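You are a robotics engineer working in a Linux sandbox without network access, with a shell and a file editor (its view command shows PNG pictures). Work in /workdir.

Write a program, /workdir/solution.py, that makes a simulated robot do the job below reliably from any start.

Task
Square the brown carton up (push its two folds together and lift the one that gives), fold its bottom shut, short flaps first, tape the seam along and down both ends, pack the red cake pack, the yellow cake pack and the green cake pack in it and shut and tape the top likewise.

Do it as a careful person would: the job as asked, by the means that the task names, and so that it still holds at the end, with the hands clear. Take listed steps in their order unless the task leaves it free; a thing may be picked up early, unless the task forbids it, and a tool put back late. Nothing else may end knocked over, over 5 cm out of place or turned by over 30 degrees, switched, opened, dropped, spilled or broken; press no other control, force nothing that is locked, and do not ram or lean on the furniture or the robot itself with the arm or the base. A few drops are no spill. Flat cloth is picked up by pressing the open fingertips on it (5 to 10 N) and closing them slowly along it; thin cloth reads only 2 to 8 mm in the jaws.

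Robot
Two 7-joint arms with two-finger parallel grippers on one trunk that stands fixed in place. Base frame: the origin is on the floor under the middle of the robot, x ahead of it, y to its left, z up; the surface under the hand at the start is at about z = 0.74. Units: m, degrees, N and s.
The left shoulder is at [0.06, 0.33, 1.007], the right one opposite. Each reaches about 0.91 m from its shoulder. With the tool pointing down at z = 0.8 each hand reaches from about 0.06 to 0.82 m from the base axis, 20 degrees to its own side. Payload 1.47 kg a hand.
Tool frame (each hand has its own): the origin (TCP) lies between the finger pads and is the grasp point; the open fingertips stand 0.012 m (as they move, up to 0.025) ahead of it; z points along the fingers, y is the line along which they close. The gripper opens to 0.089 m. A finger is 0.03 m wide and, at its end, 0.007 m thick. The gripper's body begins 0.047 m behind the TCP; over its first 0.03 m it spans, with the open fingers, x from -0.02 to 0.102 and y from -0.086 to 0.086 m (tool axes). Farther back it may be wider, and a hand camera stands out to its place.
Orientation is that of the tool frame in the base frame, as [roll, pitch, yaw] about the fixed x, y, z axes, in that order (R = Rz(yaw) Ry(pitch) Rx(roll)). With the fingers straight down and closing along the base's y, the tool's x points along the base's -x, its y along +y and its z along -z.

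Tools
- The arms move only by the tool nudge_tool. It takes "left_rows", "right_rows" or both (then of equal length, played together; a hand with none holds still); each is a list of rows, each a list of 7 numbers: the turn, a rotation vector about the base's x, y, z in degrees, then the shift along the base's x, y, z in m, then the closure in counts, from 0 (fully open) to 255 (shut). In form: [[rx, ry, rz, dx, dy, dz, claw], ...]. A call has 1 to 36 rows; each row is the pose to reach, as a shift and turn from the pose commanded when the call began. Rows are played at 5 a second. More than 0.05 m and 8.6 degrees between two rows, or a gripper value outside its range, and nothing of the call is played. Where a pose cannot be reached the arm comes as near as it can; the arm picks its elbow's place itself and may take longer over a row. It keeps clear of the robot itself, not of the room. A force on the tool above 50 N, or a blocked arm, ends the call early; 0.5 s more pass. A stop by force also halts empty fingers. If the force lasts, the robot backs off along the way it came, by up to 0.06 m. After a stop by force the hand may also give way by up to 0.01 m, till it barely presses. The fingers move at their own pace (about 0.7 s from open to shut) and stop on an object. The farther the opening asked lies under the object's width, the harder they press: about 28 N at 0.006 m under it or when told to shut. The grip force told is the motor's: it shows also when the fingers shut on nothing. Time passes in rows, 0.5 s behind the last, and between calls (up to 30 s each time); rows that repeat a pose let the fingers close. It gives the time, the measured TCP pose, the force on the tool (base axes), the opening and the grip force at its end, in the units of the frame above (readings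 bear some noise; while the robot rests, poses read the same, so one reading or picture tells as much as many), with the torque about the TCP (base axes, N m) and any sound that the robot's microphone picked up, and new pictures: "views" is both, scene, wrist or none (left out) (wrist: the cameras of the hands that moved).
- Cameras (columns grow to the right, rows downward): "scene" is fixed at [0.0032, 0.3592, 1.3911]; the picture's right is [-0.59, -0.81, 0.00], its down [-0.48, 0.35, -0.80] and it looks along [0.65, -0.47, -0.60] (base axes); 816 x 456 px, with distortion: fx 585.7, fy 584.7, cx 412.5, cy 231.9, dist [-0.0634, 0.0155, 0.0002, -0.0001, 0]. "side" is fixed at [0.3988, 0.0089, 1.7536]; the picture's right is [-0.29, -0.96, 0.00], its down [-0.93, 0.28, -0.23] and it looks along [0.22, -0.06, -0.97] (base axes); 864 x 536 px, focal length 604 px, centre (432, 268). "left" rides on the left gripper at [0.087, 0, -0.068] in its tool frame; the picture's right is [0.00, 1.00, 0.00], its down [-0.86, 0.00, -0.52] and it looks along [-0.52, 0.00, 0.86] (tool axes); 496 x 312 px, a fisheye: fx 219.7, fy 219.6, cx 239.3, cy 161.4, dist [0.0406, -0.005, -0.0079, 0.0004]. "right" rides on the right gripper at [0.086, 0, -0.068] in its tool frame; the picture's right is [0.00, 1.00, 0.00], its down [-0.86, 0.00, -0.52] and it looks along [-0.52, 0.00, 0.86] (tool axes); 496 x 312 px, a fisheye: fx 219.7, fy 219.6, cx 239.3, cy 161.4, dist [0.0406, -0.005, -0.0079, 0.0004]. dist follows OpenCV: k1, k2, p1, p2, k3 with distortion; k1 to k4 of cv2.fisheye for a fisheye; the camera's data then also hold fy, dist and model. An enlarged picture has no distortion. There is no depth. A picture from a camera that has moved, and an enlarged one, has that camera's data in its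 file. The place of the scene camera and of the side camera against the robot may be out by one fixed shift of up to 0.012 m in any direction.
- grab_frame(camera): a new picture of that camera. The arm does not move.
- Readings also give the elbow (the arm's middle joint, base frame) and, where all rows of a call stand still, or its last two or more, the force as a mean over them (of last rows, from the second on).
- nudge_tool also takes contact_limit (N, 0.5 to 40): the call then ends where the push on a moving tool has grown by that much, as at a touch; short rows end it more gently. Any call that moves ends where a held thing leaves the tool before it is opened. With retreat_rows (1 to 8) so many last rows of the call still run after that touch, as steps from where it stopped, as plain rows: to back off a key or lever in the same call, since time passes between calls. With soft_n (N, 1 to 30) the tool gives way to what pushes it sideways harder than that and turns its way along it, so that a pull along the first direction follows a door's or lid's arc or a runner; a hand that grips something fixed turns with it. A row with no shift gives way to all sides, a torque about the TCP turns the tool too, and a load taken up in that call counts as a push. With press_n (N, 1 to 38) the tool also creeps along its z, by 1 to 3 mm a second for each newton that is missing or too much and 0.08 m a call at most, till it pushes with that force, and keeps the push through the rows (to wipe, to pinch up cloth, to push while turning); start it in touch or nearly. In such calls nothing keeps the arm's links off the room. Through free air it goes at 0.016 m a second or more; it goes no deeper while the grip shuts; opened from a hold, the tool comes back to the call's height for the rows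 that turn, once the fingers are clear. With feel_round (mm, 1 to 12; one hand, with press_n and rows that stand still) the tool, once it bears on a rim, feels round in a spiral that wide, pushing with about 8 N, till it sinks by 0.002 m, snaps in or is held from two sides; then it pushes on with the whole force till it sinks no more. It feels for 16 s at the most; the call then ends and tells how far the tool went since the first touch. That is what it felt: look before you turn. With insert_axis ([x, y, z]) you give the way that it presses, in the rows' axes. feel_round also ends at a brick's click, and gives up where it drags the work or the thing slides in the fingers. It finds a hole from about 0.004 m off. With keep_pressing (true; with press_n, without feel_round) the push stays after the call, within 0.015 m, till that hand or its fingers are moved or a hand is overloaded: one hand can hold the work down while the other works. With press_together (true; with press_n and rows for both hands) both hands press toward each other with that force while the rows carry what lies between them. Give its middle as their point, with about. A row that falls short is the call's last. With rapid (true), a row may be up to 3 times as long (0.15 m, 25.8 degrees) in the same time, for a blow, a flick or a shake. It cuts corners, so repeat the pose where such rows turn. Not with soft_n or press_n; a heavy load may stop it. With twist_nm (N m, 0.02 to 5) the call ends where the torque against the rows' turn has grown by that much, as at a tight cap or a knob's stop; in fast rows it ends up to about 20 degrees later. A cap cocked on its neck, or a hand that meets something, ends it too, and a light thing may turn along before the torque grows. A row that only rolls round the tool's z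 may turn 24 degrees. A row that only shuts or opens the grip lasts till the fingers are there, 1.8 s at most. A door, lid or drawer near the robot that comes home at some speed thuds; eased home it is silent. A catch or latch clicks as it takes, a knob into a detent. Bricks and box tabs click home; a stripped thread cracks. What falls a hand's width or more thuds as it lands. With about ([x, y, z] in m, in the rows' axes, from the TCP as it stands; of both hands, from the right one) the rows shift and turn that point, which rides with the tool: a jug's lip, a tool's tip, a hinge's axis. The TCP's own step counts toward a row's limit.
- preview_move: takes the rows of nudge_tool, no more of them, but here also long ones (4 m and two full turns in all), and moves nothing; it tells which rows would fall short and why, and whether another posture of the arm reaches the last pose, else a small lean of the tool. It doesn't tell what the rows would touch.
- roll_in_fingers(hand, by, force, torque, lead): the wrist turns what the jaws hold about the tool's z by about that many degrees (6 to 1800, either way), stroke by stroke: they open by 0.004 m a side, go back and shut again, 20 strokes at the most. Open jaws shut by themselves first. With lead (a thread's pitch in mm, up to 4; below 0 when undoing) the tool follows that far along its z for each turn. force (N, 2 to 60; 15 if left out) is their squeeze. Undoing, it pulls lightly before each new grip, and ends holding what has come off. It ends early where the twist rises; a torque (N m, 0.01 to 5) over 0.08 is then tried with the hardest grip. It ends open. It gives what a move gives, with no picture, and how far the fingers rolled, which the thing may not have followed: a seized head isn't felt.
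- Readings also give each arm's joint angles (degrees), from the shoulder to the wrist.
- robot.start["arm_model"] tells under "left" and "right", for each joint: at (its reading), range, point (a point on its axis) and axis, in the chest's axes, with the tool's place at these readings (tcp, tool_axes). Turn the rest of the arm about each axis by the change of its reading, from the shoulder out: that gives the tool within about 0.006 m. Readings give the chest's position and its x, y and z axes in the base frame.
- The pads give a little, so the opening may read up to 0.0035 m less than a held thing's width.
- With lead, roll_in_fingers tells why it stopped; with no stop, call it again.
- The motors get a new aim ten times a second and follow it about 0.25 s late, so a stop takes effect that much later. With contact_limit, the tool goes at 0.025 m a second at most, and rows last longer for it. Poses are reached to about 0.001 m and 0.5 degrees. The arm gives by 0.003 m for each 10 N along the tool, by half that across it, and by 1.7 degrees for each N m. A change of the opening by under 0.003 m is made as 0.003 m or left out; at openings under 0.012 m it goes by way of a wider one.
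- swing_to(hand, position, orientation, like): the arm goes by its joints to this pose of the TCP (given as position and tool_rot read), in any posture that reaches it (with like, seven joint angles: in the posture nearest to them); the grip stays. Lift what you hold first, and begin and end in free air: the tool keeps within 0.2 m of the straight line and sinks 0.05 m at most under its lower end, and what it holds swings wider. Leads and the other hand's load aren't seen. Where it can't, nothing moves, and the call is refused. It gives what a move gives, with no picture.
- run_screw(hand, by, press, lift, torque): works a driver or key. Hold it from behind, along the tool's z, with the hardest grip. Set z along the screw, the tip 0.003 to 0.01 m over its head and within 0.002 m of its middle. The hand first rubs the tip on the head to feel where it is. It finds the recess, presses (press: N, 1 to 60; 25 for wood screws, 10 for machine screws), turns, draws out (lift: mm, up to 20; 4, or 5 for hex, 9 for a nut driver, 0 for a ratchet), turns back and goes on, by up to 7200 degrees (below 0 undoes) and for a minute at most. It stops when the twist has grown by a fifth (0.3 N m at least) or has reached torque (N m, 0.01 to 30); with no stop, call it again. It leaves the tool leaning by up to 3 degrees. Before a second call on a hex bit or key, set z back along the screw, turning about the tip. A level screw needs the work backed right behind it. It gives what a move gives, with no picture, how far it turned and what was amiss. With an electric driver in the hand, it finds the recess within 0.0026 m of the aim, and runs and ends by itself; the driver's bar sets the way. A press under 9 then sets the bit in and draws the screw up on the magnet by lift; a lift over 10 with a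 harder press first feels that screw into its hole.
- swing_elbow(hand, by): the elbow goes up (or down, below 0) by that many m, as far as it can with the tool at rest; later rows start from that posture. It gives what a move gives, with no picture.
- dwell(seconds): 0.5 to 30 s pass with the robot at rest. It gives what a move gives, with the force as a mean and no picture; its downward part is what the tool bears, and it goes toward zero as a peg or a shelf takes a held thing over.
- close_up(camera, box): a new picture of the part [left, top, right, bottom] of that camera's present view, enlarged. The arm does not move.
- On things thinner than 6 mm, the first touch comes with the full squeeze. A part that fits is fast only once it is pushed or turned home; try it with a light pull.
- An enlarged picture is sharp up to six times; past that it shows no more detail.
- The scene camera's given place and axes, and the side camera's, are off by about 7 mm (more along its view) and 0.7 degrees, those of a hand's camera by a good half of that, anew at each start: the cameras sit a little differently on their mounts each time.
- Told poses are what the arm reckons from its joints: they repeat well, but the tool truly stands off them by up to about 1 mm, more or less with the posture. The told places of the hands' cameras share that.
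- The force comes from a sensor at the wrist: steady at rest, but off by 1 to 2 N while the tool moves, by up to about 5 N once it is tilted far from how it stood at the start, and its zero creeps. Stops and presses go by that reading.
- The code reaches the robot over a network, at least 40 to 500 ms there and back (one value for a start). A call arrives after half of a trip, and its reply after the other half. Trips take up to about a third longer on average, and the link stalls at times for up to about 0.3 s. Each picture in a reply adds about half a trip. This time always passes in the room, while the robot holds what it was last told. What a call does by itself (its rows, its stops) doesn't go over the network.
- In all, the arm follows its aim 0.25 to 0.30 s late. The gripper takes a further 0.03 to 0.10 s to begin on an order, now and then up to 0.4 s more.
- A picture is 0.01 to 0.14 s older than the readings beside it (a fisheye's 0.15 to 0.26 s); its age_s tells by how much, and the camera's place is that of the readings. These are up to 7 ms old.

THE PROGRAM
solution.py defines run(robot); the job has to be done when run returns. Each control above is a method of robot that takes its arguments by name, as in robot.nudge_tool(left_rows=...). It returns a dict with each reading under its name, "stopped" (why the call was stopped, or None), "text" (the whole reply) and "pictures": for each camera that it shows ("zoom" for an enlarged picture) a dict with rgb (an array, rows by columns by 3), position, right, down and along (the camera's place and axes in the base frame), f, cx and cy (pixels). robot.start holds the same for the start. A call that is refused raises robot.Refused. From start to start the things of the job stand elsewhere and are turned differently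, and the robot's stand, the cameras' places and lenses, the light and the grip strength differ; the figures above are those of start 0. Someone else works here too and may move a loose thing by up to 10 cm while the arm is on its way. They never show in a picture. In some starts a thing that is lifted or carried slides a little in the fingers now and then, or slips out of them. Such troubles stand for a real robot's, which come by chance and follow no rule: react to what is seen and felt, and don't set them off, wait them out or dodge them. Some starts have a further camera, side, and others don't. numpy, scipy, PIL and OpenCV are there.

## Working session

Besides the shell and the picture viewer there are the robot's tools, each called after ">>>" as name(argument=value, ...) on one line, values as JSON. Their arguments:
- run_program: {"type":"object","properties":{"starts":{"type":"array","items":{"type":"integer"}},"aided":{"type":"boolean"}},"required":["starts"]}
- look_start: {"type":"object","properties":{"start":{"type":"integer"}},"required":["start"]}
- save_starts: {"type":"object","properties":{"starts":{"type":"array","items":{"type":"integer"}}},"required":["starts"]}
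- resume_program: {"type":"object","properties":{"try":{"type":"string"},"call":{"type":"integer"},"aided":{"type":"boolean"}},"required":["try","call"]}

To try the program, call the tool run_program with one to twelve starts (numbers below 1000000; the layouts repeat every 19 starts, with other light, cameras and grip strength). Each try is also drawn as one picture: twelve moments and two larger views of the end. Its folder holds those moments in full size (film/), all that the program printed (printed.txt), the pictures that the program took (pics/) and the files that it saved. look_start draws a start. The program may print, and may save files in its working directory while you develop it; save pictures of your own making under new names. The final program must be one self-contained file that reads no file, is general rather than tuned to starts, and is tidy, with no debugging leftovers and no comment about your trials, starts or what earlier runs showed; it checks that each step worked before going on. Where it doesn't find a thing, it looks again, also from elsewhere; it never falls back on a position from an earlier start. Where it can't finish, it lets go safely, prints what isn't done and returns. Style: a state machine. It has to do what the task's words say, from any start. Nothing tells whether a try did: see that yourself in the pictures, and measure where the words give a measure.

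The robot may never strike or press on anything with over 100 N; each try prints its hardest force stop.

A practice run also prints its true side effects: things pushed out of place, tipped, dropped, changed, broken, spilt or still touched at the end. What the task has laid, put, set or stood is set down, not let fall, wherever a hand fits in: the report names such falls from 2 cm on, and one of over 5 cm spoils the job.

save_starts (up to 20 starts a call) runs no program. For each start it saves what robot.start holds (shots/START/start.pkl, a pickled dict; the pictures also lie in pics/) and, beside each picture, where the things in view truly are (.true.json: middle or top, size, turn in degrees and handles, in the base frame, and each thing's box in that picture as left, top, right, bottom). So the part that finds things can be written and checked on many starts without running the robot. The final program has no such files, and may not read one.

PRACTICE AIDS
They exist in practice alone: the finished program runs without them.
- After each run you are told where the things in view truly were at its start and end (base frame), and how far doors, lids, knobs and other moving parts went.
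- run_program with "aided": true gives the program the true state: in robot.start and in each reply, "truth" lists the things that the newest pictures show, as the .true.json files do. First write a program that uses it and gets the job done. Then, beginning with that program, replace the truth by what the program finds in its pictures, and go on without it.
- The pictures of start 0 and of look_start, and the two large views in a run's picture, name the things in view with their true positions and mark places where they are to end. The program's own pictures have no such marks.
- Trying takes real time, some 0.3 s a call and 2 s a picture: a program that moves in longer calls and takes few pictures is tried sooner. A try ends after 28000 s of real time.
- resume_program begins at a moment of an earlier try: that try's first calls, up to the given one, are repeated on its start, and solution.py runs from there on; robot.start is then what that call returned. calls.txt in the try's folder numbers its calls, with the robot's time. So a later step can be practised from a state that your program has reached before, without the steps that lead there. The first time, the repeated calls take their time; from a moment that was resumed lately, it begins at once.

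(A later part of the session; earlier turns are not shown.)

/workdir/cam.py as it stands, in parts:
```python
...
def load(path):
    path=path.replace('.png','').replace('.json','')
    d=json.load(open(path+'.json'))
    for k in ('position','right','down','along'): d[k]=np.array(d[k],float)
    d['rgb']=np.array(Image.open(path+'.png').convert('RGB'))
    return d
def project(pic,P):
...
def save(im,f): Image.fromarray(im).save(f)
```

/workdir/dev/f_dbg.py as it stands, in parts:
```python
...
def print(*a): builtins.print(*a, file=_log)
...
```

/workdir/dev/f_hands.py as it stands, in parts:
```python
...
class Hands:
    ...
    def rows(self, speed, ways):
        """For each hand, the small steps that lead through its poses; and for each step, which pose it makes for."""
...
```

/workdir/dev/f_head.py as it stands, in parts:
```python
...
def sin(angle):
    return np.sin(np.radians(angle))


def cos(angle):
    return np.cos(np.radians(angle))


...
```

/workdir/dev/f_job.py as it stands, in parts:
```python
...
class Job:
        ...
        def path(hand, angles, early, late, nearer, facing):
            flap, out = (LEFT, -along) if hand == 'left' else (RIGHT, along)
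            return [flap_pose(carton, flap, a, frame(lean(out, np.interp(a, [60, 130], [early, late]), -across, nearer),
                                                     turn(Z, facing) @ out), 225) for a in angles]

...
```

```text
truly, at the end (base frame, m): brown carton middle [0.575, -0.101, 0.787], turned -69.0 degrees; red cake pack middle [0.532, -0.202, 0.766], turned 22.0 degrees; brown carton inside top [0.499, -0.131, 0.748], turned -69.0 degrees; yellow cake pack middle [0.47, -0.061, 0.766], turned -158.0 degrees; green cake pack middle [0.5, -0.132, 0.766], turned 22.0 degrees; brown carton left top flap middle [0.475, -0.07, 0.829], turned to 90.0 degrees (shut 90.0, open 0.0); brown carton right top flap middle [0.523, -0.194, 0.829], turned to 90.0 degrees (shut 90.0, open 0.0); brown carton left wall middle [0.46, -0.033, 0.787], turned to 89.2 degrees (shut 90.0, open 0.0); brown carton right wall middle [0.538, -0.232, 0.787], turned to 89.2 degrees (shut 90.0, open 0.0); brown carton front top flap middle [0.537, -0.116, 0.833], turned to 90.3 degrees (shut 90.0, open 0.0); brown carton back top flap middle [0.461, -0.148, 0.833], turned to 90.3 degrees (shut 90.0, open 0.0); brown carton left bottom flap middle [0.475, -0.07, 0.745], turned to 89.7 degrees (shut 90.0, open 0.0); brown carton back wall middle [0.423, -0.163, 0.787], turned to 90.8 degrees (shut 90.0, open 0.0); brown carton front bottom flap middle [0.537, -0.116, 0.742], turned to 90.0 degrees (shut 90.0, open 0.0); brown carton back bottom flap middle [0.461, -0.148, 0.742], turned to 90.0 degrees (shut 90.0, open 0.0); blue tape gun middle [0.47, -0.514, 0.769], turned 17.0 degrees
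truly, parts that move: brown carton left wall turns from 90 (shut) to 0 (open) degrees: 2 at the start, 2 to 134 on the way, 89.2 at the end; brown carton left bottom flap turns from 90 (shut) to 0 (open) degrees: 0 at the start, 0 to 122.5 on the way, 89.7 at the end; brown carton front bottom flap turns from 90 (shut) to 0 (open) degrees: 0 at the start, 0 to 90.3 on the way, 90 at the end; brown carton left top flap turns from 90 (shut) to 0 (open) degrees: 0 at the start, 0 to 114.8 on the way, 90 at the end; brown carton front top flap turns from 90 (shut) to 0 (open) degrees: 0 at the start, -46.1 to 90.3 on the way, 90.3 at the end; brown carton back wall turns from 90 (shut) to 0 (open) degrees: 178 at the start, 46 to 178 on the way, 90.8 at the end; brown carton back bottom flap turns from 90 (shut) to 0 (open) degrees: 0 at the start, 0 to 90.3 on the way, 90 at the end; brown carton back top flap turns from 90 (shut) to 0 (open) degrees: 0 at the start, -47.6 to 90.3 on the way, 90.3 at the end
The carton is packed, and taped at both ends.

start 82: the program ran to its end; ended at 1149 s after 723 calls; force stops 0; side effects: none; picture: runs/061_start82/film.png
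truly, at the start (base frame, m): red cake pack middle [0.495, 0.092, 0.759], turned 39.0 degrees; brown carton inside top [0.562, -0.099, 0.823], turned -108.0 degrees; yellow cake pack middle [0.634, 0.156, 0.759], turned -106.0 degrees; green cake pack middle [0.749, 0.103, 0.759], turned -96.0 degrees; brown carton back bottom flap middle [0.467, -0.236, 0.751], turned to 0.0 degrees (shut 90.0, open 0.0); brown carton back wall middle [0.549, -0.263, 0.751], turned to 178.0 degrees (shut 90.0, open 0.0); brown carton right bottom flap middle [0.463, -0.261, 0.745], turned to -0.0 degrees (shut 90.0, open 0.0); brown carton right wall middle [0.541, -0.287, 0.745], turned to 2.0 degrees (shut 90.0, open 0.0); brown carton back top flap middle [0.631, -0.29, 0.751], turned to 0.0 degrees (shut 90.0, open 0.0); brown carton right top flap middle [0.62, -0.313, 0.745], turned to -0.0 degrees (shut 90.0, open 0.0); brown carton front bottom flap middle [0.518, -0.084, 0.742], turned to 0.0 degrees (shut 90.0, open 0.0); brown carton left bottom flap middle [0.529, -0.061, 0.748], turned to 0.0 degrees (shut 90.0, open 0.0); brown carton left wall middle [0.607, -0.087, 0.748], turned to 2.0 degrees (shut 90.0, open 0.0); brown carton front top flap middle [0.682, -0.138, 0.742], turned to 0.0 degrees (shut 90.0, open 0.0); brown carton left top flap middle [0.686, -0.113, 0.748], turned to 0.0 degrees (shut 90.0, open 0.0); blue tape gun middle [0.605, -0.461, 0.769], turned -22.0 degrees
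truly, at the end (base frame, m): brown carton middle [0.611, -0.101, 0.787], turned -69.0 degrees; red cake pack middle [0.568, -0.203, 0.766], turned 23.0 degrees; brown carton inside top [0.535, -0.131, 0.748], turned -69.0 degrees; yellow cake pack middle [0.505, -0.062, 0.766], turned -157.0 degrees; green cake pack middle [0.535, -0.133, 0.766], turned 21.0 degrees; brown carton left top flap middle [0.512, -0.071, 0.829], turned to 90.0 degrees (shut 90.0, open 0.0); brown carton right top flap middle [0.559, -0.195, 0.829], turned to 90.0 degrees (shut 90.0, open 0.0); brown carton left wall middle [0.496, -0.033, 0.787], turned to 88.7 degrees (shut 90.0, open 0.0); brown carton right wall middle [0.574, -0.232, 0.787], turned to 88.7 degrees (shut 90.0, open 0.0); brown carton back top flap middle [0.498, -0.149, 0.833], turned to 90.3 degrees (shut 90.0, open 0.0); brown carton front top flap middle [0.573, -0.116, 0.833], turned to 90.3 degrees (shut 90.0, open 0.0); brown carton left bottom flap middle [0.512, -0.071, 0.745], turned to 89.7 degrees (shut 90.0, open 0.0); brown carton back wall middle [0.46, -0.164, 0.787], turned to 91.3 degrees (shut 90.0, open 0.0); blue tape gun middle [0.607, -0.462, 0.769], turned -23.0 degrees; brown carton front bottom flap middle [0.573, -0.116, 0.742], turned to 90.0 degrees (shut 90.0, open 0.0); brown carton back bottom flap middle [0.498, -0.149, 0.742], turned to 90.0 degrees (shut 90.0, open 0.0)
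truly, parts that move: brown carton back bottom flap turns from 90 (shut) to 0 (open) degrees: 0 at the start, 0 to 90.3 on the way, 90 at the end; brown carton back wall turns from 90 (shut) to 0 (open) degrees: 178 at the start, 45 to 178 on the way, 91.3 at the end; brown carton right bottom flap turns from 90 (shut) to 0 (open) degrees: -0 at the start, -0 to 120.6 on the way, 89.7 at the end; brown carton right wall turns from 90 (shut) to 0 (open) degrees: 2 at the start, 2 to 135 on the way, 88.7 at the end; brown carton back top flap turns from 90 (shut) to 0 (open) degrees: 0 at the start, -45.8 to 90.3 on the way, 90.3 at the end; brown carton right top flap turns from 90 (shut) to 0 (open) degrees: -0 at the start, -0 to 114.8 on the way, 90 at the end; brown carton front bottom flap turns from 90 (shut) to 0 (open) degrees: 0 at the start, 0 to 90.3 on the way, 90 at the end; brown carton left bottom flap turns from 90 (shut) to 0 (open) degrees: 0 at the start, 0 to 123.5 on the way, 89.7 at the end
The carton is packed, and taped at both ends.

start 83: the program ran to its end; ended at 1390 s after 696 calls; force stops 0; side effects: none; picture: runs/061_start83/film.png
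truly, at the start (base frame, m): red cake pack middle [0.493, 0.194, 0.759], turned -112.0 degrees; brown carton inside top [0.572, -0.078, 0.823], turned -104.0 degrees; yellow cake pack middle [0.662, 0.262, 0.759], turned 179.0 degrees; green cake pack middle [0.697, 0.181, 0.759], turned 174.0 degrees; brown carton left bottom flap middle [0.537, -0.043, 0.748], turned to 0.0 degrees (shut 90.0, open 0.0); brown carton front bottom flap middle [0.527, -0.066, 0.742], turned to 0.0 degrees (shut 90.0, open 0.0); brown carton back bottom flap middle [0.487, -0.221, 0.751], turned to 0.0 degrees (shut 90.0, open 0.0); brown carton right bottom flap middle [0.485, -0.247, 0.745], turned to -0.0 degrees (shut 90.0, open 0.0); brown carton left wall middle [0.617, -0.063, 0.748], turned to 2.0 degrees (shut 90.0, open 0.0); brown carton back wall middle [0.571, -0.243, 0.751], turned to 178.0 degrees (shut 90.0, open 0.0); brown carton right wall middle [0.565, -0.267, 0.745], turned to 2.0 degrees (shut 90.0, open 0.0); brown carton left top flap middle [0.697, -0.084, 0.748], turned to 0.0 degrees (shut 90.0, open 0.0); brown carton front top flap middle [0.694, -0.109, 0.742], turned to 0.0 degrees (shut 90.0, open 0.0); brown carton back top flap middle [0.655, -0.264, 0.751], turned to 0.0 degrees (shut 90.0, open 0.0); brown carton right top flap middle [0.645, -0.287, 0.745], turned to -0.0 degrees (shut 90.0, open 0.0)
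truly, at the end (base frame, m): brown carton middle [0.624, -0.107, 0.787], turned -72.0 degrees; red cake pack middle [0.58, -0.204, 0.766], turned -160.0 degrees; brown carton inside top [0.547, -0.132, 0.748], turned -72.0 degrees; yellow cake pack middle [0.523, -0.061, 0.766], turned -160.0 degrees; green cake pack middle [0.549, -0.134, 0.766], turned -162.0 degrees; brown carton left top flap middle [0.528, -0.071, 0.829], turned to 90.0 degrees (shut 90.0, open 0.0); brown carton right top flap middle [0.566, -0.197, 0.829], turned to 90.0 degrees (shut 90.0, open 0.0); brown carton left wall middle [0.514, -0.032, 0.787], turned to 88.2 degrees (shut 90.0, open 0.0); brown carton right wall middle [0.58, -0.236, 0.787], turned to 88.2 degrees (shut 90.0, open 0.0); brown carton back top flap middle [0.509, -0.149, 0.833], turned to 90.3 degrees (shut 90.0, open 0.0); blue tape gun middle [0.611, -0.489, 0.769], turned -16.0 degrees; brown carton front top flap middle [0.586, -0.119, 0.833], turned to 90.3 degrees (shut 90.0, open 0.0); brown carton left bottom flap middle [0.528, -0.071, 0.745], turned to 89.7 degrees (shut 90.0, open 0.0); brown carton back wall middle [0.47, -0.161, 0.787], turned to 91.8 degrees (shut 90.0, open 0.0); brown carton back bottom flap middle [0.509, -0.149, 0.742], turned to 90.0 degrees (shut 90.0, open 0.0); brown carton front bottom flap middle [0.586, -0.119, 0.742], turned to 90.0 degrees (shut 90.0, open 0.0)
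truly, parts that move: brown carton left bottom flap turns from 90 (shut) to 0 (open) degrees: 0 at the start, 0 to 123.9 on the way, 89.7 at the end; brown carton front bottom flap turns from 90 (shut) to 0 (open) degrees: 0 at the start, 0 to 90.3 on the way, 90 at the end; brown carton back bottom flap turns from 90 (shut) to 0 (open) degrees: 0 at the start, 0 to 90.3 on the way, 90 at the end; brown carton right bottom flap turns from 90 (shut) to 0 (open) degrees: -0 at the start, -0 to 119.8 on the way, 89.7 at the end; brown carton left wall turns from 90 (shut) to 0 (open) degrees: 2 at the start, 2 to 134.1 on the way, 88.2 at the end; brown carton back wall turns from 90 (shut) to 0 (open) degrees: 178 at the start, 45.9 to 178 on the way, 91.8 at the end; brown carton right wall turns from 90 (shut) to 0 (open) degrees: 2 at the start, 2 to 134.1 on the way, 88.2 at the end; brown carton left top flap turns from 90 (shut) to 0 (open) degrees: 0 at the start, 0 to 114.2 on the way, 90 at the end
The carton is packed, and taped at both ends.

start 84: the program ran to its end; ended at 1263 s after 754 calls; force stops 0; side effects: none; picture: runs/061_start84/film.png
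truly, at the start (base frame, m): brown carton middle [0.46, -0.169, 0.742], turned -76.0 degrees; red cake pack middle [0.443, 0.039, 0.759], turned -107.0 degrees; brown carton inside top [0.422, -0.178, 0.823], turned -76.0 degrees; yellow cake pack middle [0.556, 0.037, 0.759], turned -109.0 degrees; green cake pack middle [0.781, 0.057, 0.759], turned -73.0 degrees; brown carton back top flap middle [0.582, -0.304, 0.751], turned to 0.0 degrees (shut 90.0, open 0.0); brown carton back wall middle [0.498, -0.324, 0.751], turned to 178.0 degrees (shut 90.0, open 0.0); brown carton back bottom flap middle [0.414, -0.344, 0.751], turned to 0.0 degrees (shut 90.0, open 0.0); brown carton front top flap middle [0.544, -0.148, 0.742], turned to 0.0 degrees (shut 90.0, open 0.0); brown carton left top flap middle [0.534, -0.125, 0.748], turned to 0.0 degrees (shut 90.0, open 0.0); brown carton left wall middle [0.454, -0.144, 0.748], turned to 2.0 degrees (shut 90.0, open 0.0); brown carton front bottom flap middle [0.376, -0.189, 0.742], turned to 0.0 degrees (shut 90.0, open 0.0); brown carton left bottom flap middle [0.374, -0.163, 0.748], turned to 0.0 degrees (shut 90.0, open 0.0); leaflet middle [0.848, -0.254, 0.873], turned -94.0 degrees; blue tape gun middle [0.627, -0.621, 0.769], turned -25.0 degrees
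truly, at the end (base frame, m): brown carton middle [0.565, -0.105, 0.787], turned -70.0 degrees; red cake pack middle [0.515, -0.207, 0.766], turned -159.0 degrees; brown carton inside top [0.488, -0.133, 0.748], turned -70.0 degrees; yellow cake pack middle [0.46, -0.063, 0.766], turned -159.0 degrees; green cake pack middle [0.489, -0.134, 0.766], turned 20.0 degrees; brown carton left top flap middle [0.467, -0.072, 0.829], turned to 90.0 degrees (shut 90.0, open 0.0); brown carton right top flap middle [0.51, -0.197, 0.829], turned to 90.0 degrees (shut 90.0, open 0.0); brown carton left wall middle [0.452, -0.034, 0.787], turned to 88.6 degrees (shut 90.0, open 0.0); brown carton right wall middle [0.524, -0.235, 0.787], turned to 88.6 degrees (shut 90.0, open 0.0); brown carton front top flap middle [0.526, -0.119, 0.833], turned to 90.3 degrees (shut 90.0, open 0.0); brown carton back top flap middle [0.45, -0.15, 0.833], turned to 90.3 degrees (shut 90.0, open 0.0); brown carton left bottom flap middle [0.467, -0.072, 0.745], turned to 89.7 degrees (shut 90.0, open 0.0); brown carton back wall middle [0.412, -0.164, 0.787], turned to 91.4 degrees (shut 90.0, open 0.0); leaflet middle [0.848, -0.254, 0.873], turned -94.0 degrees; brown carton front bottom flap middle [0.526, -0.119, 0.742], turned to 90.0 degrees (shut 90.0, open 0.0); brown carton back bottom flap middle [0.45, -0.15, 0.742], turned to 90.0 degrees (shut 90.0, open 0.0)
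truly, parts that move: brown carton back top flap turns from 90 (shut) to 0 (open) degrees: 0 at the start, -43.7 to 90.3 on the way, 90.3 at the end; brown carton back wall turns from 90 (shut) to 0 (open) degrees: 178 at the start, 45 to 178 on the way, 91.4 at the end; brown carton back bottom flap turns from 90 (shut) to 0 (open) degrees: 0 at the start, 0 to 90.3 on the way, 90 at the end; brown carton front top flap turns from 90 (shut) to 0 (open) degrees: 0 at the start, -52.9 to 90.3 on the way, 90.3 at the end; brown carton left top flap turns from 90 (shut) to 0 (open) degrees: 0 at the start, 0 to 115.1 on the way, 90 at the end; brown carton left wall turns from 90 (shut) to 0 (open) degrees: 2 at the start, 2 to 135 on the way, 88.6 at the end; brown carton front bottom flap turns from 90 (shut) to 0 (open) degrees: 0 at the start, 0 to 90.3 on the way, 90 at the end; brown carton left bottom flap turns from 90 (shut) to 0 (open) degrees: 0 at the start, 0 to 125 on the way, 89.7 at the end
The carton is packed, and taped at both ends.

start 85: the program ran to its end; ended at 1145 s after 699 calls; force stops 0; side effects: none; picture: runs/061_start85/film.png
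truly, at the start (base frame, m): brown carton middle [0.69, -0.046, 0.742], turned -88.0 degrees; red cake pack middle [0.452, 0.172, 0.759], turned -117.0 degrees; brown carton inside top [0.651, -0.047, 0.823], turned -88.0 degrees; yellow cake pack middle [0.597, 0.147, 0.759], turned 83.0 degrees; green cake pack middle [0.678, 0.295, 0.759], turned 162.0 degrees; brown carton back bottom flap middle [0.61, -0.209, 0.751], turned to 0.0 degrees (shut 90.0, open 0.0); brown carton front bottom flap middle [0.604, -0.049, 0.742], turned to 0.0 degrees (shut 90.0, open 0.0); brown carton left bottom flap middle [0.607, -0.024, 0.748], turned to 0.0 degrees (shut 90.0, open 0.0); brown carton back wall middle [0.696, -0.206, 0.751], turned to 178.0 degrees (shut 90.0, open 0.0); brown carton left wall middle [0.689, -0.021, 0.748], turned to 2.0 degrees (shut 90.0, open 0.0)
truly, at the end (base frame, m): brown carton middle [0.593, -0.096, 0.787], turned -69.0 degrees; red cake pack middle [0.553, -0.196, 0.766], turned -158.0 degrees; brown carton inside top [0.517, -0.126, 0.748], turned -69.0 degrees; yellow cake pack middle [0.488, -0.056, 0.766], turned 22.0 degrees; green cake pack middle [0.518, -0.126, 0.764], turned -158.0 degrees; brown carton right top flap middle [0.541, -0.189, 0.829], turned to 90.0 degrees (shut 90.0, open 0.0); brown carton left top flap middle [0.494, -0.065, 0.829], turned to 90.0 degrees (shut 90.0, open 0.0); brown carton left wall middle [0.479, -0.028, 0.787], turned to 89.2 degrees (shut 90.0, open 0.0); brown carton right wall middle [0.556, -0.227, 0.787], turned to 89.2 degrees (shut 90.0, open 0.0); brown carton back top flap middle [0.48, -0.143, 0.833], turned to 90.3 degrees (shut 90.0, open 0.0); brown carton front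 top flap middle [0.556, -0.111, 0.833], turned to 90.3 degrees (shut 90.0, open 0.0); brown carton left bottom flap middle [0.494, -0.065, 0.745], turned to 89.7 degrees (shut 90.0, open 0.0); brown carton back wall middle [0.442, -0.158, 0.787], turned to 90.8 degrees (shut 90.0, open 0.0); brown carton front bottom flap middle [0.556, -0.111, 0.742], turned to 90.0 degrees (shut 90.0, open 0.0); brown carton back bottom flap middle [0.48, -0.143, 0.742], turned to 90.0 degrees (shut 90.0, open 0.0); blue tape gun middle [0.684, -0.503, 0.769], turned -17.0 degrees
truly, parts that move: brown carton back bottom flap turns from 90 (shut) to 0 (open) degrees: 0 at the start, 0 to 90.3 on the way, 90 at the end; brown carton front bottom flap turns from 90 (shut) to 0 (open) degrees: 0 at the start, 0 to 90.3 on the way, 90 at the end; brown carton left bottom flap turns from 90 (shut) to 0 (open) degrees: 0 at the start, 0 to 124.1 on the way, 89.7 at the end; brown carton back wall turns from 90 (shut) to 0 (open) degrees: 178 at the start, 45 to 178 on the way, 90.8 at the end; brown carton left wall turns from 90 (shut) to 0 (open) degrees: 2 at the start, 2 to 135 on the way, 89.2 at the end; brown carton back top flap turns from 90 (shut) to 0 (open) degrees: 0 at the start, -52 to 90.3 on the way, 90.3 at the end; brown carton left top flap turns from 90 (shut) to 0 (open) degrees: 0 at the start, 0 to 115 on the way, 90 at the end; brown carton front top flap turns from 90 (shut) to 0 (open) degrees: 0 at the start, -40.5 to 90.3 on the way, 90.3 at the end
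The carton is packed, and taped at both ends.

start 86: the program ran to its end; ended at 1383 s after 809 calls; force stops 0; side effects: none; picture: runs/061_start86/film.png
truly, at the start (base frame, m): brown carton middle [0.495, -0.132, 0.742], turned -22.0 degrees; red cake pack middle [0.407, 0.19, 0.759], turned 179.0 degrees; brown carton inside top [0.48, -0.169, 0.823], turned -22.0 degrees; yellow cake pack middle [0.399, 0.062, 0.759], turned -86.0 degrees; green cake pack middle [0.648, 0.099, 0.759], turned 130.0 degrees; brown carton left bottom flap middle [0.441, -0.199, 0.748], turned to 0.0 degrees (shut 90.0, open 0.0); brown carton front bottom flap middle [0.463, -0.212, 0.742], turned to 0.0 degrees (shut 90.0, open 0.0); brown carton left wall middle [0.472, -0.123, 0.748], turned to 2.0 degrees (shut 90.0, open 0.0); brown carton left top flap middle [0.503, -0.047, 0.748], turned to 0.0 degrees (shut 90.0, open 0.0); brown carton front top flap middle [0.528, -0.052, 0.742], turned to 0.0 degrees (shut 90.0, open 0.0); brown carton back bottom flap middle [0.611, -0.273, 0.751], turned to 0.0 degrees (shut 90.0, open 0.0); brown carton back wall middle [0.643, -0.193, 0.751], turned to 178.0 degrees (shut 90.0, open 0.0); brown carton back top flap middle [0.676, -0.113, 0.751], turned to 0.0 degrees (shut 90.0, open 0.0); blue tape gun middle [0.59, -0.49, 0.769], turned 10.0 degrees
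truly, at the end (base frame, m): brown carton middle [0.591, -0.102, 0.787], turned -72.0 degrees; red cake pack middle [0.541, -0.203, 0.766], turned -160.0 degrees; brown carton inside top [0.514, -0.127, 0.748], turned -72.0 degrees; yellow cake pack middle [0.49, -0.057, 0.766], turned -160.0 degrees; green cake pack middle [0.515, -0.13, 0.766], turned -162.0 degrees; brown carton left top flap middle [0.496, -0.067, 0.829], turned to 90.0 degrees (shut 90.0, open 0.0); brown carton right top flap middle [0.534, -0.194, 0.829], turned to 90.0 degrees (shut 90.0, open 0.0); brown carton left wall middle [0.481, -0.029, 0.787], turned to 87.6 degrees (shut 90.0, open 0.0); brown carton right wall middle [0.548, -0.232, 0.787], turned to 87.6 degrees (shut 90.0, open 0.0); brown carton back top flap middle [0.477, -0.146, 0.833], turned to 90.3 degrees (shut 90.0, open 0.0); brown carton front top flap middle [0.553, -0.115, 0.833], turned to 90.3 degrees (shut 90.0, open 0.0); blue tape gun middle [0.59, -0.489, 0.769], turned 10.0 degrees; brown carton left bottom flap middle [0.496, -0.067, 0.745], turned to 89.7 degrees (shut 90.0, open 0.0); brown carton back wall middle [0.438, -0.159, 0.787], turned to 92.4 degrees (shut 90.0, open 0.0); brown carton back bottom flap middle [0.477, -0.146, 0.742], turned to 90.0 degrees (shut 90.0, open 0.0); brown carton front bottom flap middle [0.553, -0.115, 0.742], turned to 90.0 degrees (shut 90.0, open 0.0)
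truly, parts that move: brown carton left bottom flap turns from 90 (shut) to 0 (open) degrees: 0 at the start, 0 to 122.3 on the way, 89.7 at the end; brown carton front bottom flap turns from 90 (shut) to 0 (open) degrees: 0 at the start, 0 to 90.3 on the way, 90 at the end; brown carton left wall turns from 90 (shut) to 0 (open) degrees: 2 at the start, 2 to 135 on the way, 87.6 at the end; brown carton left top flap turns from 90 (shut) to 0 (open) degrees: 0 at the start, 0 to 114.6 on the way, 90 at the end; brown carton front top flap turns from 90 (shut) to 0 (open) degrees: 0 at the start, -41.8 to 90.3 on the way, 90.3 at the end; brown carton back bottom flap turns from 90 (shut) to 0 (open) degrees: 0 at the start, 0 to 90.3 on the way, 90 at the end; brown carton back wall turns from 90 (shut) to 0 (open) degrees: 178 at the start, 45 to 178 on the way, 92.4 at the end; brown carton back top flap turns from 90 (shut) to 0 (open) degrees: 0 at the start, -51.7 to 90.3 on the way, 90.3 at the end
pack: stopped in row 5 (left hand): the held thing left the tool; the commanded pose is now the measured one
The carton is packed, and taped at both ends.

start 87: the program ran to its end; ended at 1246 s after 728 calls; force stops 0; side effects: none; picture: runs/061_start87/film.png
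truly, at the start (base frame, m): brown carton middle [0.516, -0.252, 0.742], turned -75.0 degrees; red cake pack middle [0.475, 0.22, 0.759], turned -20.0 degrees; brown carton inside top [0.478, -0.262, 0.823], turned -75.0 degrees; yellow cake pack middle [0.634, -0.013, 0.759], turned -73.0 degrees; green cake pack middle [0.425, -0.033, 0.759], turned -165.0 degrees; brown carton back wall middle [0.557, -0.407, 0.751], turned to 178.0 degrees (shut 90.0, open 0.0); brown carton back top flap middle [0.64, -0.386, 0.751], turned to 0.0 degrees (shut 90.0, open 0.0); brown carton left wall middle [0.51, -0.228, 0.748], turned to 2.0 degrees (shut 90.0, open 0.0); brown carton front top flap middle [0.6, -0.231, 0.742], turned to 0.0 degrees (shut 90.0, open 0.0); brown carton left top flap middle [0.59, -0.208, 0.748], turned to 0.0 degrees (shut 90.0, open 0.0); brown carton right wall middle [0.563, -0.432, 0.745], turned to 2.0 degrees (shut 90.0, open 0.0); brown carton right top flap middle [0.643, -0.411, 0.745], turned to -0.0 degrees (shut 90.0, open 0.0); brown carton back bottom flap middle [0.473, -0.429, 0.751], turned to 0.0 degrees (shut 90.0, open 0.0); brown carton left bottom flap middle [0.43, -0.249, 0.748], turned to 0.0 degrees (shut 90.0, open 0.0); brown carton front bottom flap middle [0.433, -0.274, 0.742], turned to 0.0 degrees (shut 90.0, open 0.0); brown carton right bottom flap middle [0.483, -0.452, 0.745], turned to -0.0 degrees (shut 90.0, open 0.0)
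truly, at the end (base frame, m): brown carton middle [0.615, -0.109, 0.787], turned -74.0 degrees; red cake pack middle [0.561, -0.208, 0.766], turned -162.0 degrees; brown carton inside top [0.536, -0.132, 0.748], turned -74.0 degrees; yellow cake pack middle [0.516, -0.061, 0.766], turned -162.0 degrees; green cake pack middle [0.537, -0.134, 0.766], turned -164.0 degrees; brown carton right top flap middle [0.554, -0.199, 0.829], turned to 90.0 degrees (shut 90.0, open 0.0); brown carton left top flap middle [0.52, -0.071, 0.829], turned to 90.0 degrees (shut 90.0, open 0.0); brown carton left wall middle [0.507, -0.032, 0.787], turned to 87.6 degrees (shut 90.0, open 0.0); brown carton right wall middle [0.567, -0.238, 0.787], turned to 87.6 degrees (shut 90.0, open 0.0); brown carton back top flap middle [0.498, -0.149, 0.833], turned to 90.3 degrees (shut 90.0, open 0.0); brown carton front top flap middle [0.576, -0.12, 0.833], turned to 90.3 degrees (shut 90.0, open 0.0); brown carton left bottom flap middle [0.52, -0.071, 0.745], turned to 89.7 degrees (shut 90.0, open 0.0); brown carton back wall middle [0.459, -0.161, 0.787], turned to 92.4 degrees (shut 90.0, open 0.0); brown carton front bottom flap middle [0.576, -0.12, 0.742], turned to 90.0 degrees (shut 90.0, open 0.0); brown carton back bottom flap middle [0.498, -0.149, 0.742], turned to 90.0 degrees (shut 90.0, open 0.0); leaflet middle [0.9, -0.254, 0.873], turned -91.0 degrees
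truly, parts that move: brown carton back wall turns from 90 (shut) to 0 (open) degrees: 178 at the start, 45 to 178 on the way, 92.4 at the end; brown carton back top flap turns from 90 (shut) to 0 (open) degrees: 0 at the start, -55.3 to 90.3 on the way, 90.3 at the end; brown carton left wall turns from 90 (shut) to 0 (open) degrees: 2 at the start, 2 to 135 on the way, 87.6 at the end; brown carton front top flap turns from 90 (shut) to 0 (open) degrees: 0 at the start, -37 to 90.3 on the way, 90.3 at the end; brown carton left top flap turns from 90 (shut) to 0 (open) degrees: 0 at the start, 0 to 114 on the way, 90 at the end; brown carton right wall turns from 90 (shut) to 0 (open) degrees: 2 at the start, 2 to 135 on the way, 87.6 at the end; brown carton right top flap turns from 90 (shut) to 0 (open) degrees: -0 at the start, -0 to 114.7 on the way, 90 at the end; brown carton back bottom flap turns from 90 (shut) to 0 (open) degrees: 0 at the start, 0 to 90.3 on the way, 90 at the end
The carton is packed, and taped at both ends.
```

```bash
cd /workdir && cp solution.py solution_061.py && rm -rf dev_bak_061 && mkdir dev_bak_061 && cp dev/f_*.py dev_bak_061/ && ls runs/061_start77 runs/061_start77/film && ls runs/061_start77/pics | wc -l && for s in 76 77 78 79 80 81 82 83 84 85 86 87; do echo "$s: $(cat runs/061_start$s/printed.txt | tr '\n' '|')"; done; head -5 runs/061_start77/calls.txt
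```

```text
runs/061_start77:
calls.txt
film
film.png
pics
printed.txt
solution.py

runs/061_start77/film:
00_0s.png
01_37s.png
02_94s.png
03_141s.png
04_224s.png
05_313s.png
06_485s.png
07_665s.png
08_822s.png
09_963s.png
10_1189s.png
11_1375s.png
200
76: The carton is packed, and taped at both ends.|
77: The carton is packed, and taped at both ends.|
78: pack: the yellow pack does not come to rest on the floor|pack: the green pack does not come to rest on the floor|The carton is packed, and taped at both ends.|
79: bring_carton: the carton has moved|The carton is packed, and taped at both ends.|
80: tape: stopped (right hand): the held thing left the tool; the commanded pose is now the measured one|The carton is packed, and taped at both ends.|
81: The carton is packed, and taped at both ends.|
82: The carton is packed, and taped at both ends.|
83: The carton is packed, and taped at both ends.|
84: The carton is packed, and taped at both ends.|
85: The carton is packed, and taped at both ends.|
86: pack: stopped in row 5 (left hand): the held thing left the tool; the commanded pose is now the measured one|The carton is packed, and taped at both ends.|
87: The carton is packed, and taped at both ends.|
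1 1.3 s dwell
2 1.8 s grab_frame
3 2.5 s grab_frame
4 4.8 s swing_to
5 6.8 s swing_to
```

View /workdir/runs/061_start77/film.png

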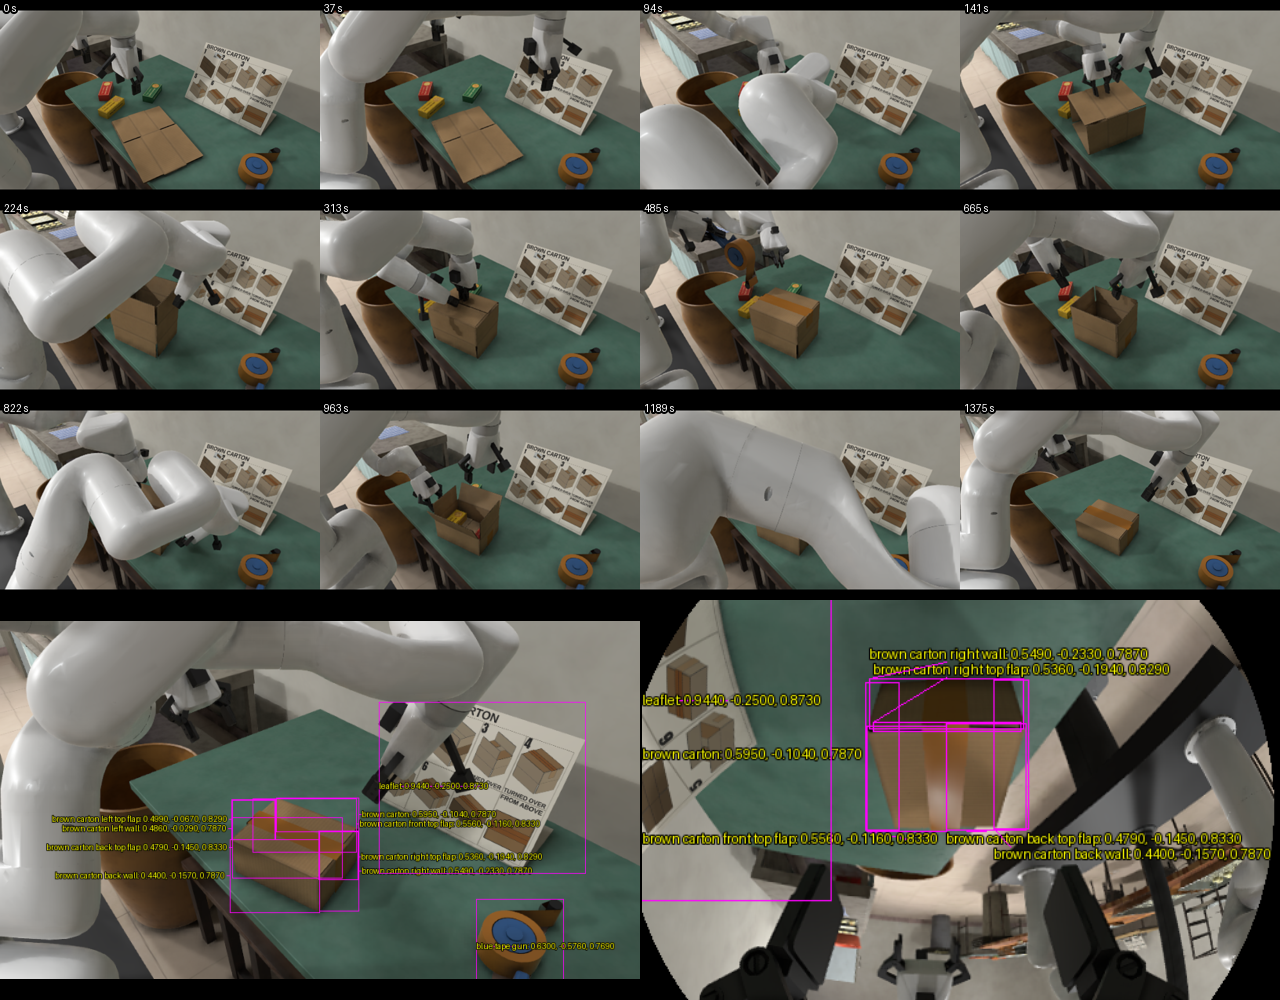

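```bash
cd /workdir && ls runs/061_start77/pics | grep png | tr '\n' ' '; echo; cat runs/061_start77/pics/$(ls runs/061_start77/pics | grep json | tail -1); echo; cat dev/g6.py; cat mont.py; cat cam.py
```

```text
000_left.png 000_right.png 000_scene.png 000_side.png 002_left.png 003_right.png 020_left.png 021_right.png 026_left.png 027_right.png 036_left.png 037_right.png 050_left.png 051_right.png 083_left.png 084_right.png 089_left.png 106_left.png 107_right.png 120_left.png 121_right.png 139_left.png 140_right.png 149_left.png 150_right.png 161_left.png 162_right.png 176_left.png 177_right.png 205_left.png 206_right.png 210_right.png 219_right.png 225_right.png 234_left.png 236_right.png 301_right.png 319_left.png 320_right.png 334_left.png 335_right.png 352_left.png 353_right.png 367_left.png 369_right.png 388_left.png 389_right.png 398_left.png 399_right.png 410_left.png 411_right.png 419_left.png 420_right.png 429_left.png 434_left.png 443_left.png 444_right.png 447_left.png 456_left.png 457_right.png 466_left.png 467_right.png 478_left.png 479_right.png 483_left.png 489_left.png 499_left.png 500_right.png 502_left.png 513_left.png 514_right.png 526_left.png 527_right.png 542_left.png 543_right.png 546_left.png 551_left.png 560_left.png 561_right.png 563_left.png 574_left.png 575_right.png 579_left.png 580_right.png 591_left.png 592_right.png 601_left.png 602_right.png 613_left.png 614_right.png 638_left.png 639_right.png 642_right.png 651_right.png 657_right.png 668_left.png 670_right.png 729_right.png 745_left.png 746_right.png 
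{"position": [0.6052, -0.4112, 1.0602], "right": [-0.9532, -0.3023, 0.0032], "down": [-0.1654, 0.5303, 0.8315], "along": [-0.2531, 0.7921, -0.5555], "f": 219.7, "cx": 239.3, "cy": 161.4, "fy": 219.6, "dist": [0.0406, -0.005, -0.0079, 0.0004], "model": "fisheye", "age_s": 0.22}
exec(open('/workdir/dev/vw.py').read())
ims=[]
run=sys.argv[1]
for x in [x for x in shots(run) if x['state']=='check_tape']:
    if str(list(x['n'].values())[0]) not in sys.argv[2:]: continue
    J,V=opened(x);c=J['carton'];adjust([c],V,[]);along,across=c.level_axes();top=c.middle()+(LONG_HINGE+BOARD/2)*Z
    for v in V:
        u,w=np.meshgrid(np.linspace(-.125,.125,500),np.linspace(.06,-.06,240))
        im=v.read(v.rgb,top+u[...,None]*along+w[...,None]*across).clip(0,255).astype(np.uint8).copy()
        cv2.putText(im,str(x['n']),(5,20),0,.5,(255,255,0),1);ims.append(im)
save(ims,2)
import sys
from PIL import Image, ImageDraw
def mont(files,out,cols,scale=1.0,labels=None,crop=None):
    ims=[Image.open(f).convert('RGB') for f in files]
    if crop: ims=[i.crop(crop) for i in ims]
    w=int(max(i.width for i in ims)*scale);h=int(max(i.height for i in ims)*scale)
    rows=(len(ims)+cols-1)//cols
    M=Image.new('RGB',(w*cols,h*rows))
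    for k,i in enumerate(ims):
        i=i.resize((int(i.width*scale),int(i.height*scale)),Image.LANCZOS)
        d=ImageDraw.Draw(i); d.text((3,3),labels[k] if labels else files[k][-28:],fill=(255,255,0))
        M.paste(i,((k%cols)*w,(k//cols)*h))
    M.save(out)
if __name__=='__main__':
    mont(sys.argv[4:],sys.argv[1],int(sys.argv[2]),float(sys.argv[3]))
import numpy as np, json, cv2, pickle
from PIL import Image, ImageDraw
def load(path):
    path=path.replace('.png','').replace('.json','')
    d=json.load(open(path+'.json'))
    for k in ('position','right','down','along'): d[k]=np.array(d[k],float)
    d['rgb']=np.array(Image.open(path+'.png').convert('RGB'))
    return d
def project(pic,P):
    P=np.asarray(P,float); d=P-pic['position']
    x,y,z=d@pic['right'],d@pic['down'],d@pic['along']
    k=pic.get('dist')
    if pic.get('model')=='fisheye':
        r=np.hypot(x,y)+1e-12;t=np.arctan2(r,z);t2=t*t
        s=t*(1+t2*(k[0]+t2*(k[1]+t2*(k[2]+t2*k[3]))))/r;u,v=x*s,y*s
    else:
        z=np.where(z>1e-3,z,np.nan);u,v=x/z,y/z
        if k is not None:
            r2=u*u+v*v;s=1+r2*(k[0]+r2*(k[1]+r2*k[4]))
            u,v=u*s+2*k[2]*u*v+k[3]*(r2+2*u*u),v*s+k[2]*(r2+2*v*v)+2*k[3]*u*v
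    return np.stack([u*pic['f']+pic['cx'],v*pic.get('fy',pic['f'])+pic['cy']],-1)
def ray(pic,uv):
    uv=np.asarray(uv,float).reshape(-1,1,2)
    K=np.array([[pic['f'],0,pic['cx']],[0,pic.get('fy',pic['f']),pic['cy']],[0,0,1]])
    k=pic.get('dist')
    if pic.get('model')=='fisheye': n=cv2.fisheye.undistortPoints(uv,K,np.array(k,float))
    else: n=cv2.undistortPoints(uv,K,None if k is None else np.array(k,float))
    n=n.reshape(-1,2); d=n[:,:1]*pic['right']+n[:,1:]*pic['down']+pic['along']
    return d/np.linalg.norm(d,axis=1,keepdims=True)
def back(pic,uv,z):
    d=ray(pic,uv);return pic['position']+d*((z-pic['position'][2])/d[:,2])[:,None]
def plane(pic,o,eu,ev,ur,vr,res,grid=None):
    u=np.arange(ur[0],ur[1],res);v=np.arange(vr[1],vr[0],-res)
    U,V=np.meshgrid(u,v);P=np.array(o)+U[...,None]*np.array(eu)+V[...,None]*np.array(ev)
    q=np.nan_to_num(project(pic,P),nan=-9).astype(np.float32)
    im=cv2.remap(pic['rgb'],q[...,0],q[...,1],cv2.INTER_CUBIC)
    if grid:
        ov=im.copy()
        for a in np.arange(np.ceil(ur[0]/grid)*grid,ur[1],grid):
            c=int(round((a-ur[0])/res));cv2.line(ov,(c,0),(c,im.shape[0]),(255,255,255),1)
        for a in np.arange(np.ceil(vr[0]/grid)*grid,vr[1],grid):
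            c=int(round((vr[1]-a)/res));cv2.line(ov,(0,c),(im.shape[1],c),(255,255,255),1)
        im=cv2.addWeighted(im,.75,ov,.25,0)
        for a in np.arange(np.ceil(ur[0]/grid)*grid,ur[1],grid):
            cv2.putText(im,'%d'%round(a*1000),(int((a-ur[0])/res)+1,10),0,.35,(255,255,0),1)
        for a in np.arange(np.ceil(vr[0]/grid)*grid,vr[1],grid):
            cv2.putText(im,'%d'%round(a*1000),(1,int((vr[1]-a)/res)-1),0,.35,(255,255,0),1)
    return im
def tri(pics,uvs):
    A=np.zeros((3,3));b=np.zeros(3)
    for p,uv in zip(pics,uvs):
        d=ray(p,uv)[0];M=np.eye(3)-np.outer(d,d);A+=M;b+=M@p['position']
    X=np.linalg.solve(A,b)
    return X,[float(np.linalg.norm(project(p,X)-uv)) for p,uv in zip(pics,uvs)]
def save(im,f): Image.fromarray(im).save(f)
```

```bash
cd /workdir && cat > ver.py <<'EOF'
"""ver.py RUN start... : per start one row: bottom tape (L,R), contents, top tape (L,R)"""
import sys,glob,os,numpy as np,cv2
from cam import *
run=sys.argv[1];rows=[]
def view(f,span=.36,size=(256,300)):
    p=load(f);w,h=size
    # pinhole view about a direction 12 deg below the optical axis
    a=np.radians(12);z=p['along']*np.cos(a)+p['down']*np.sin(a);y=p['down']*np.cos(a)-p['along']*np.sin(a)
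    u,v=np.meshgrid(np.linspace(-span,span,w),np.linspace(-span,span,h)*h/w)
    q=project(p,p['position']+z+u[...,None]*p['right']+v[...,None]*y).astype(np.float32)
    im=cv2.remap(p['rgb'],q[...,0],q[...,1],cv2.INTER_CUBIC)
    im=(255*(im/255.)**.75).astype(np.uint8)
    cv2.putText(im,f.split('start')[1].replace('/pics/',' ')[:-4],(3,12),0,.4,(255,255,0),1);return im
for s in sys.argv[2:]:
    F=sorted(glob.glob(f'runs/{run}_start{s}/pics/*.png'),key=lambda f:int(os.path.basename(f).split('_')[0]))
    F=[f for f in F if not os.path.basename(f).startswith('000')]
    N=[(int(os.path.basename(f).split('_')[0]),os.path.basename(f).split('_')[1][0]) for f in F]
    pairs=[k for k in range(len(N)-1) if N[k][1]=='l' and N[k+1]==(N[k][0]+1,'r')]
    tapes=[k for k in range(len(N)-2) if N[k][1]=='l' and N[k+1]==(N[k][0]+2,'r') and N[k+2][0]>N[k][0]+35]
    checks=[min(p for p in pairs if p>k) for k in tapes]
    takes=[p for p in pairs if p<tapes[-1] and N[p][0]<N[tapes[-1]][0]-20]
    # take_gun look, fold_long confirm+look, fold_short confirm+look
    inside=takes[-5]
    print(s,'strips at',[N[k][0] for k in tapes],'checks',[N[k][0] for k in checks],'pairs after last',sum(p>tapes[-1] for p in pairs))
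    rows.append(np.hstack([view(F[k]) for k in (checks[0],checks[0]+1,inside,pairs[-1],pairs[-1]+1)]))
save(np.vstack(rows),'v/a.png')
EOF
python3 ver.py 061 76 77 78 79
```

```text
76 strips at [278, 701] checks [358, 778] pairs after last 1
77 strips at [234, 668] checks [319, 745] pairs after last 1
78 strips at [264, 786] checks [349, 861] pairs after last 1
79 strips at [284, 857] checks [364, 933] pairs after last 1
```

View /workdir/v/a.png

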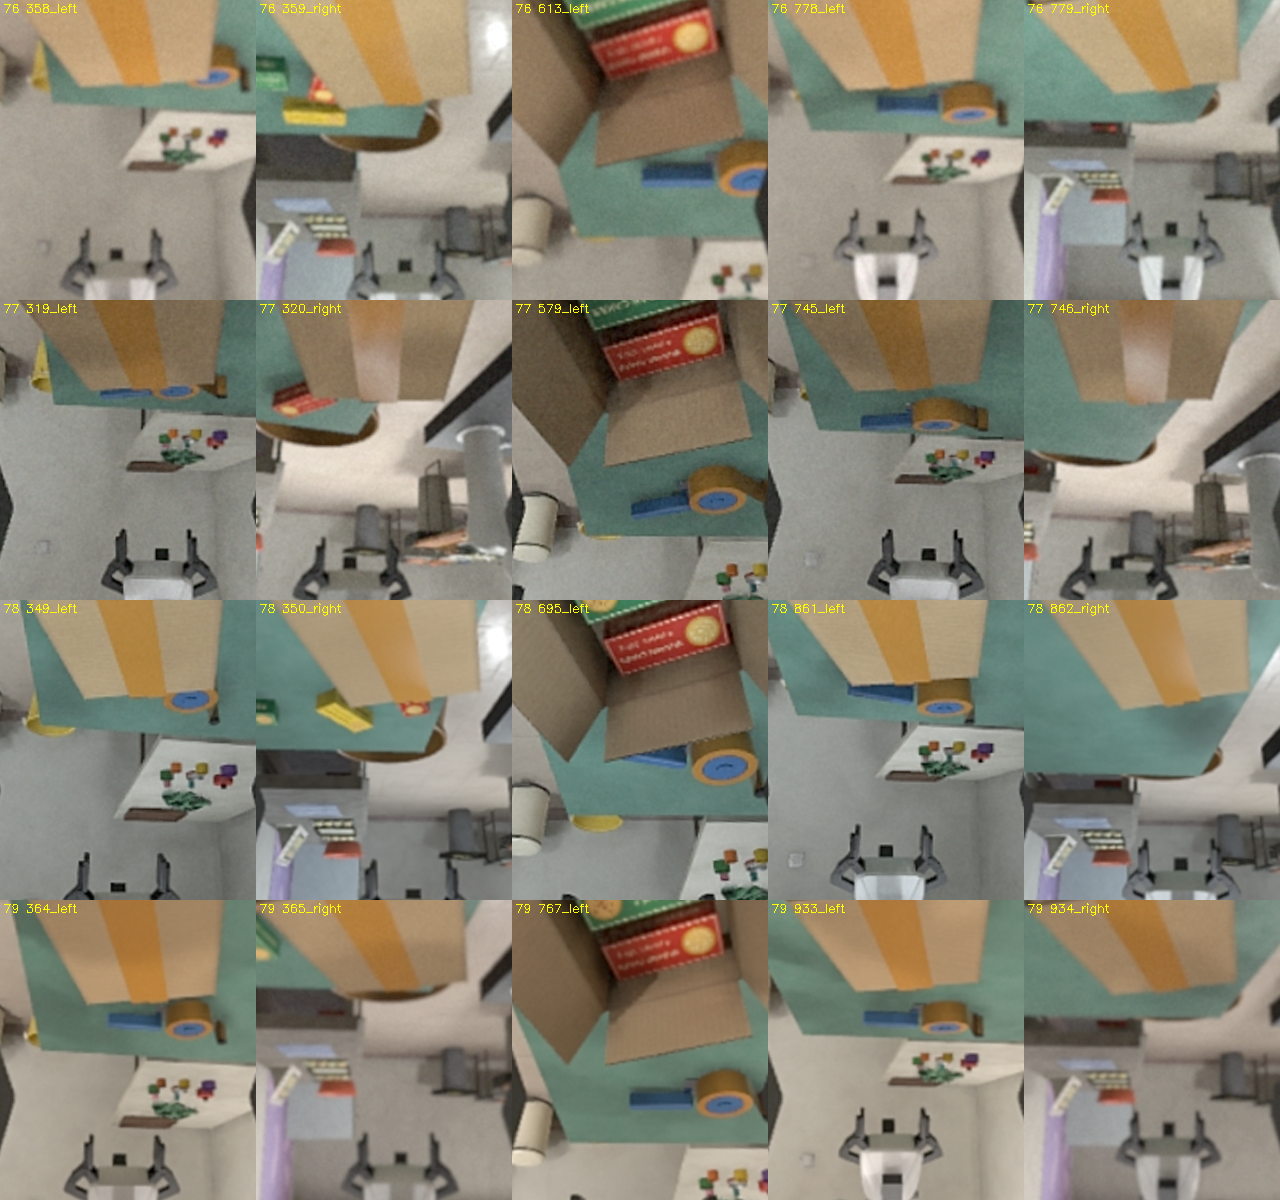

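```bash
cd /workdir && sed -i 's/a=np.radians(12)/a=np.radians(-14)/; s/size=(256,300)/size=(256,256)/' ver.py && python3 ver.py 061 76 77 78 79 80 81 && cp v/a.png v/b.png && python3 ver.py 061 82 83 84 85 86 87
```

```text
76 strips at [278, 701] checks [358, 778] pairs after last 1
77 strips at [234, 668] checks [319, 745] pairs after last 1
78 strips at [264, 786] checks [349, 861] pairs after last 1
79 strips at [284, 857] checks [364, 933] pairs after last 1
80 strips at [258, 773] checks [342, 850] pairs after last 1
81 strips at [678] checks [755] pairs after last 1
82 strips at [702] checks [780] pairs after last 1
83 strips at [237, 679] checks [317, 756] pairs after last 1
84 strips at [285, 729] checks [367, 810] pairs after last 1
85 strips at [252, 670] checks [334, 754] pairs after last 1
86 strips at [787] checks [868] pairs after last 1
87 strips at [288, 703] checks [368, 785] pairs after last 1
```

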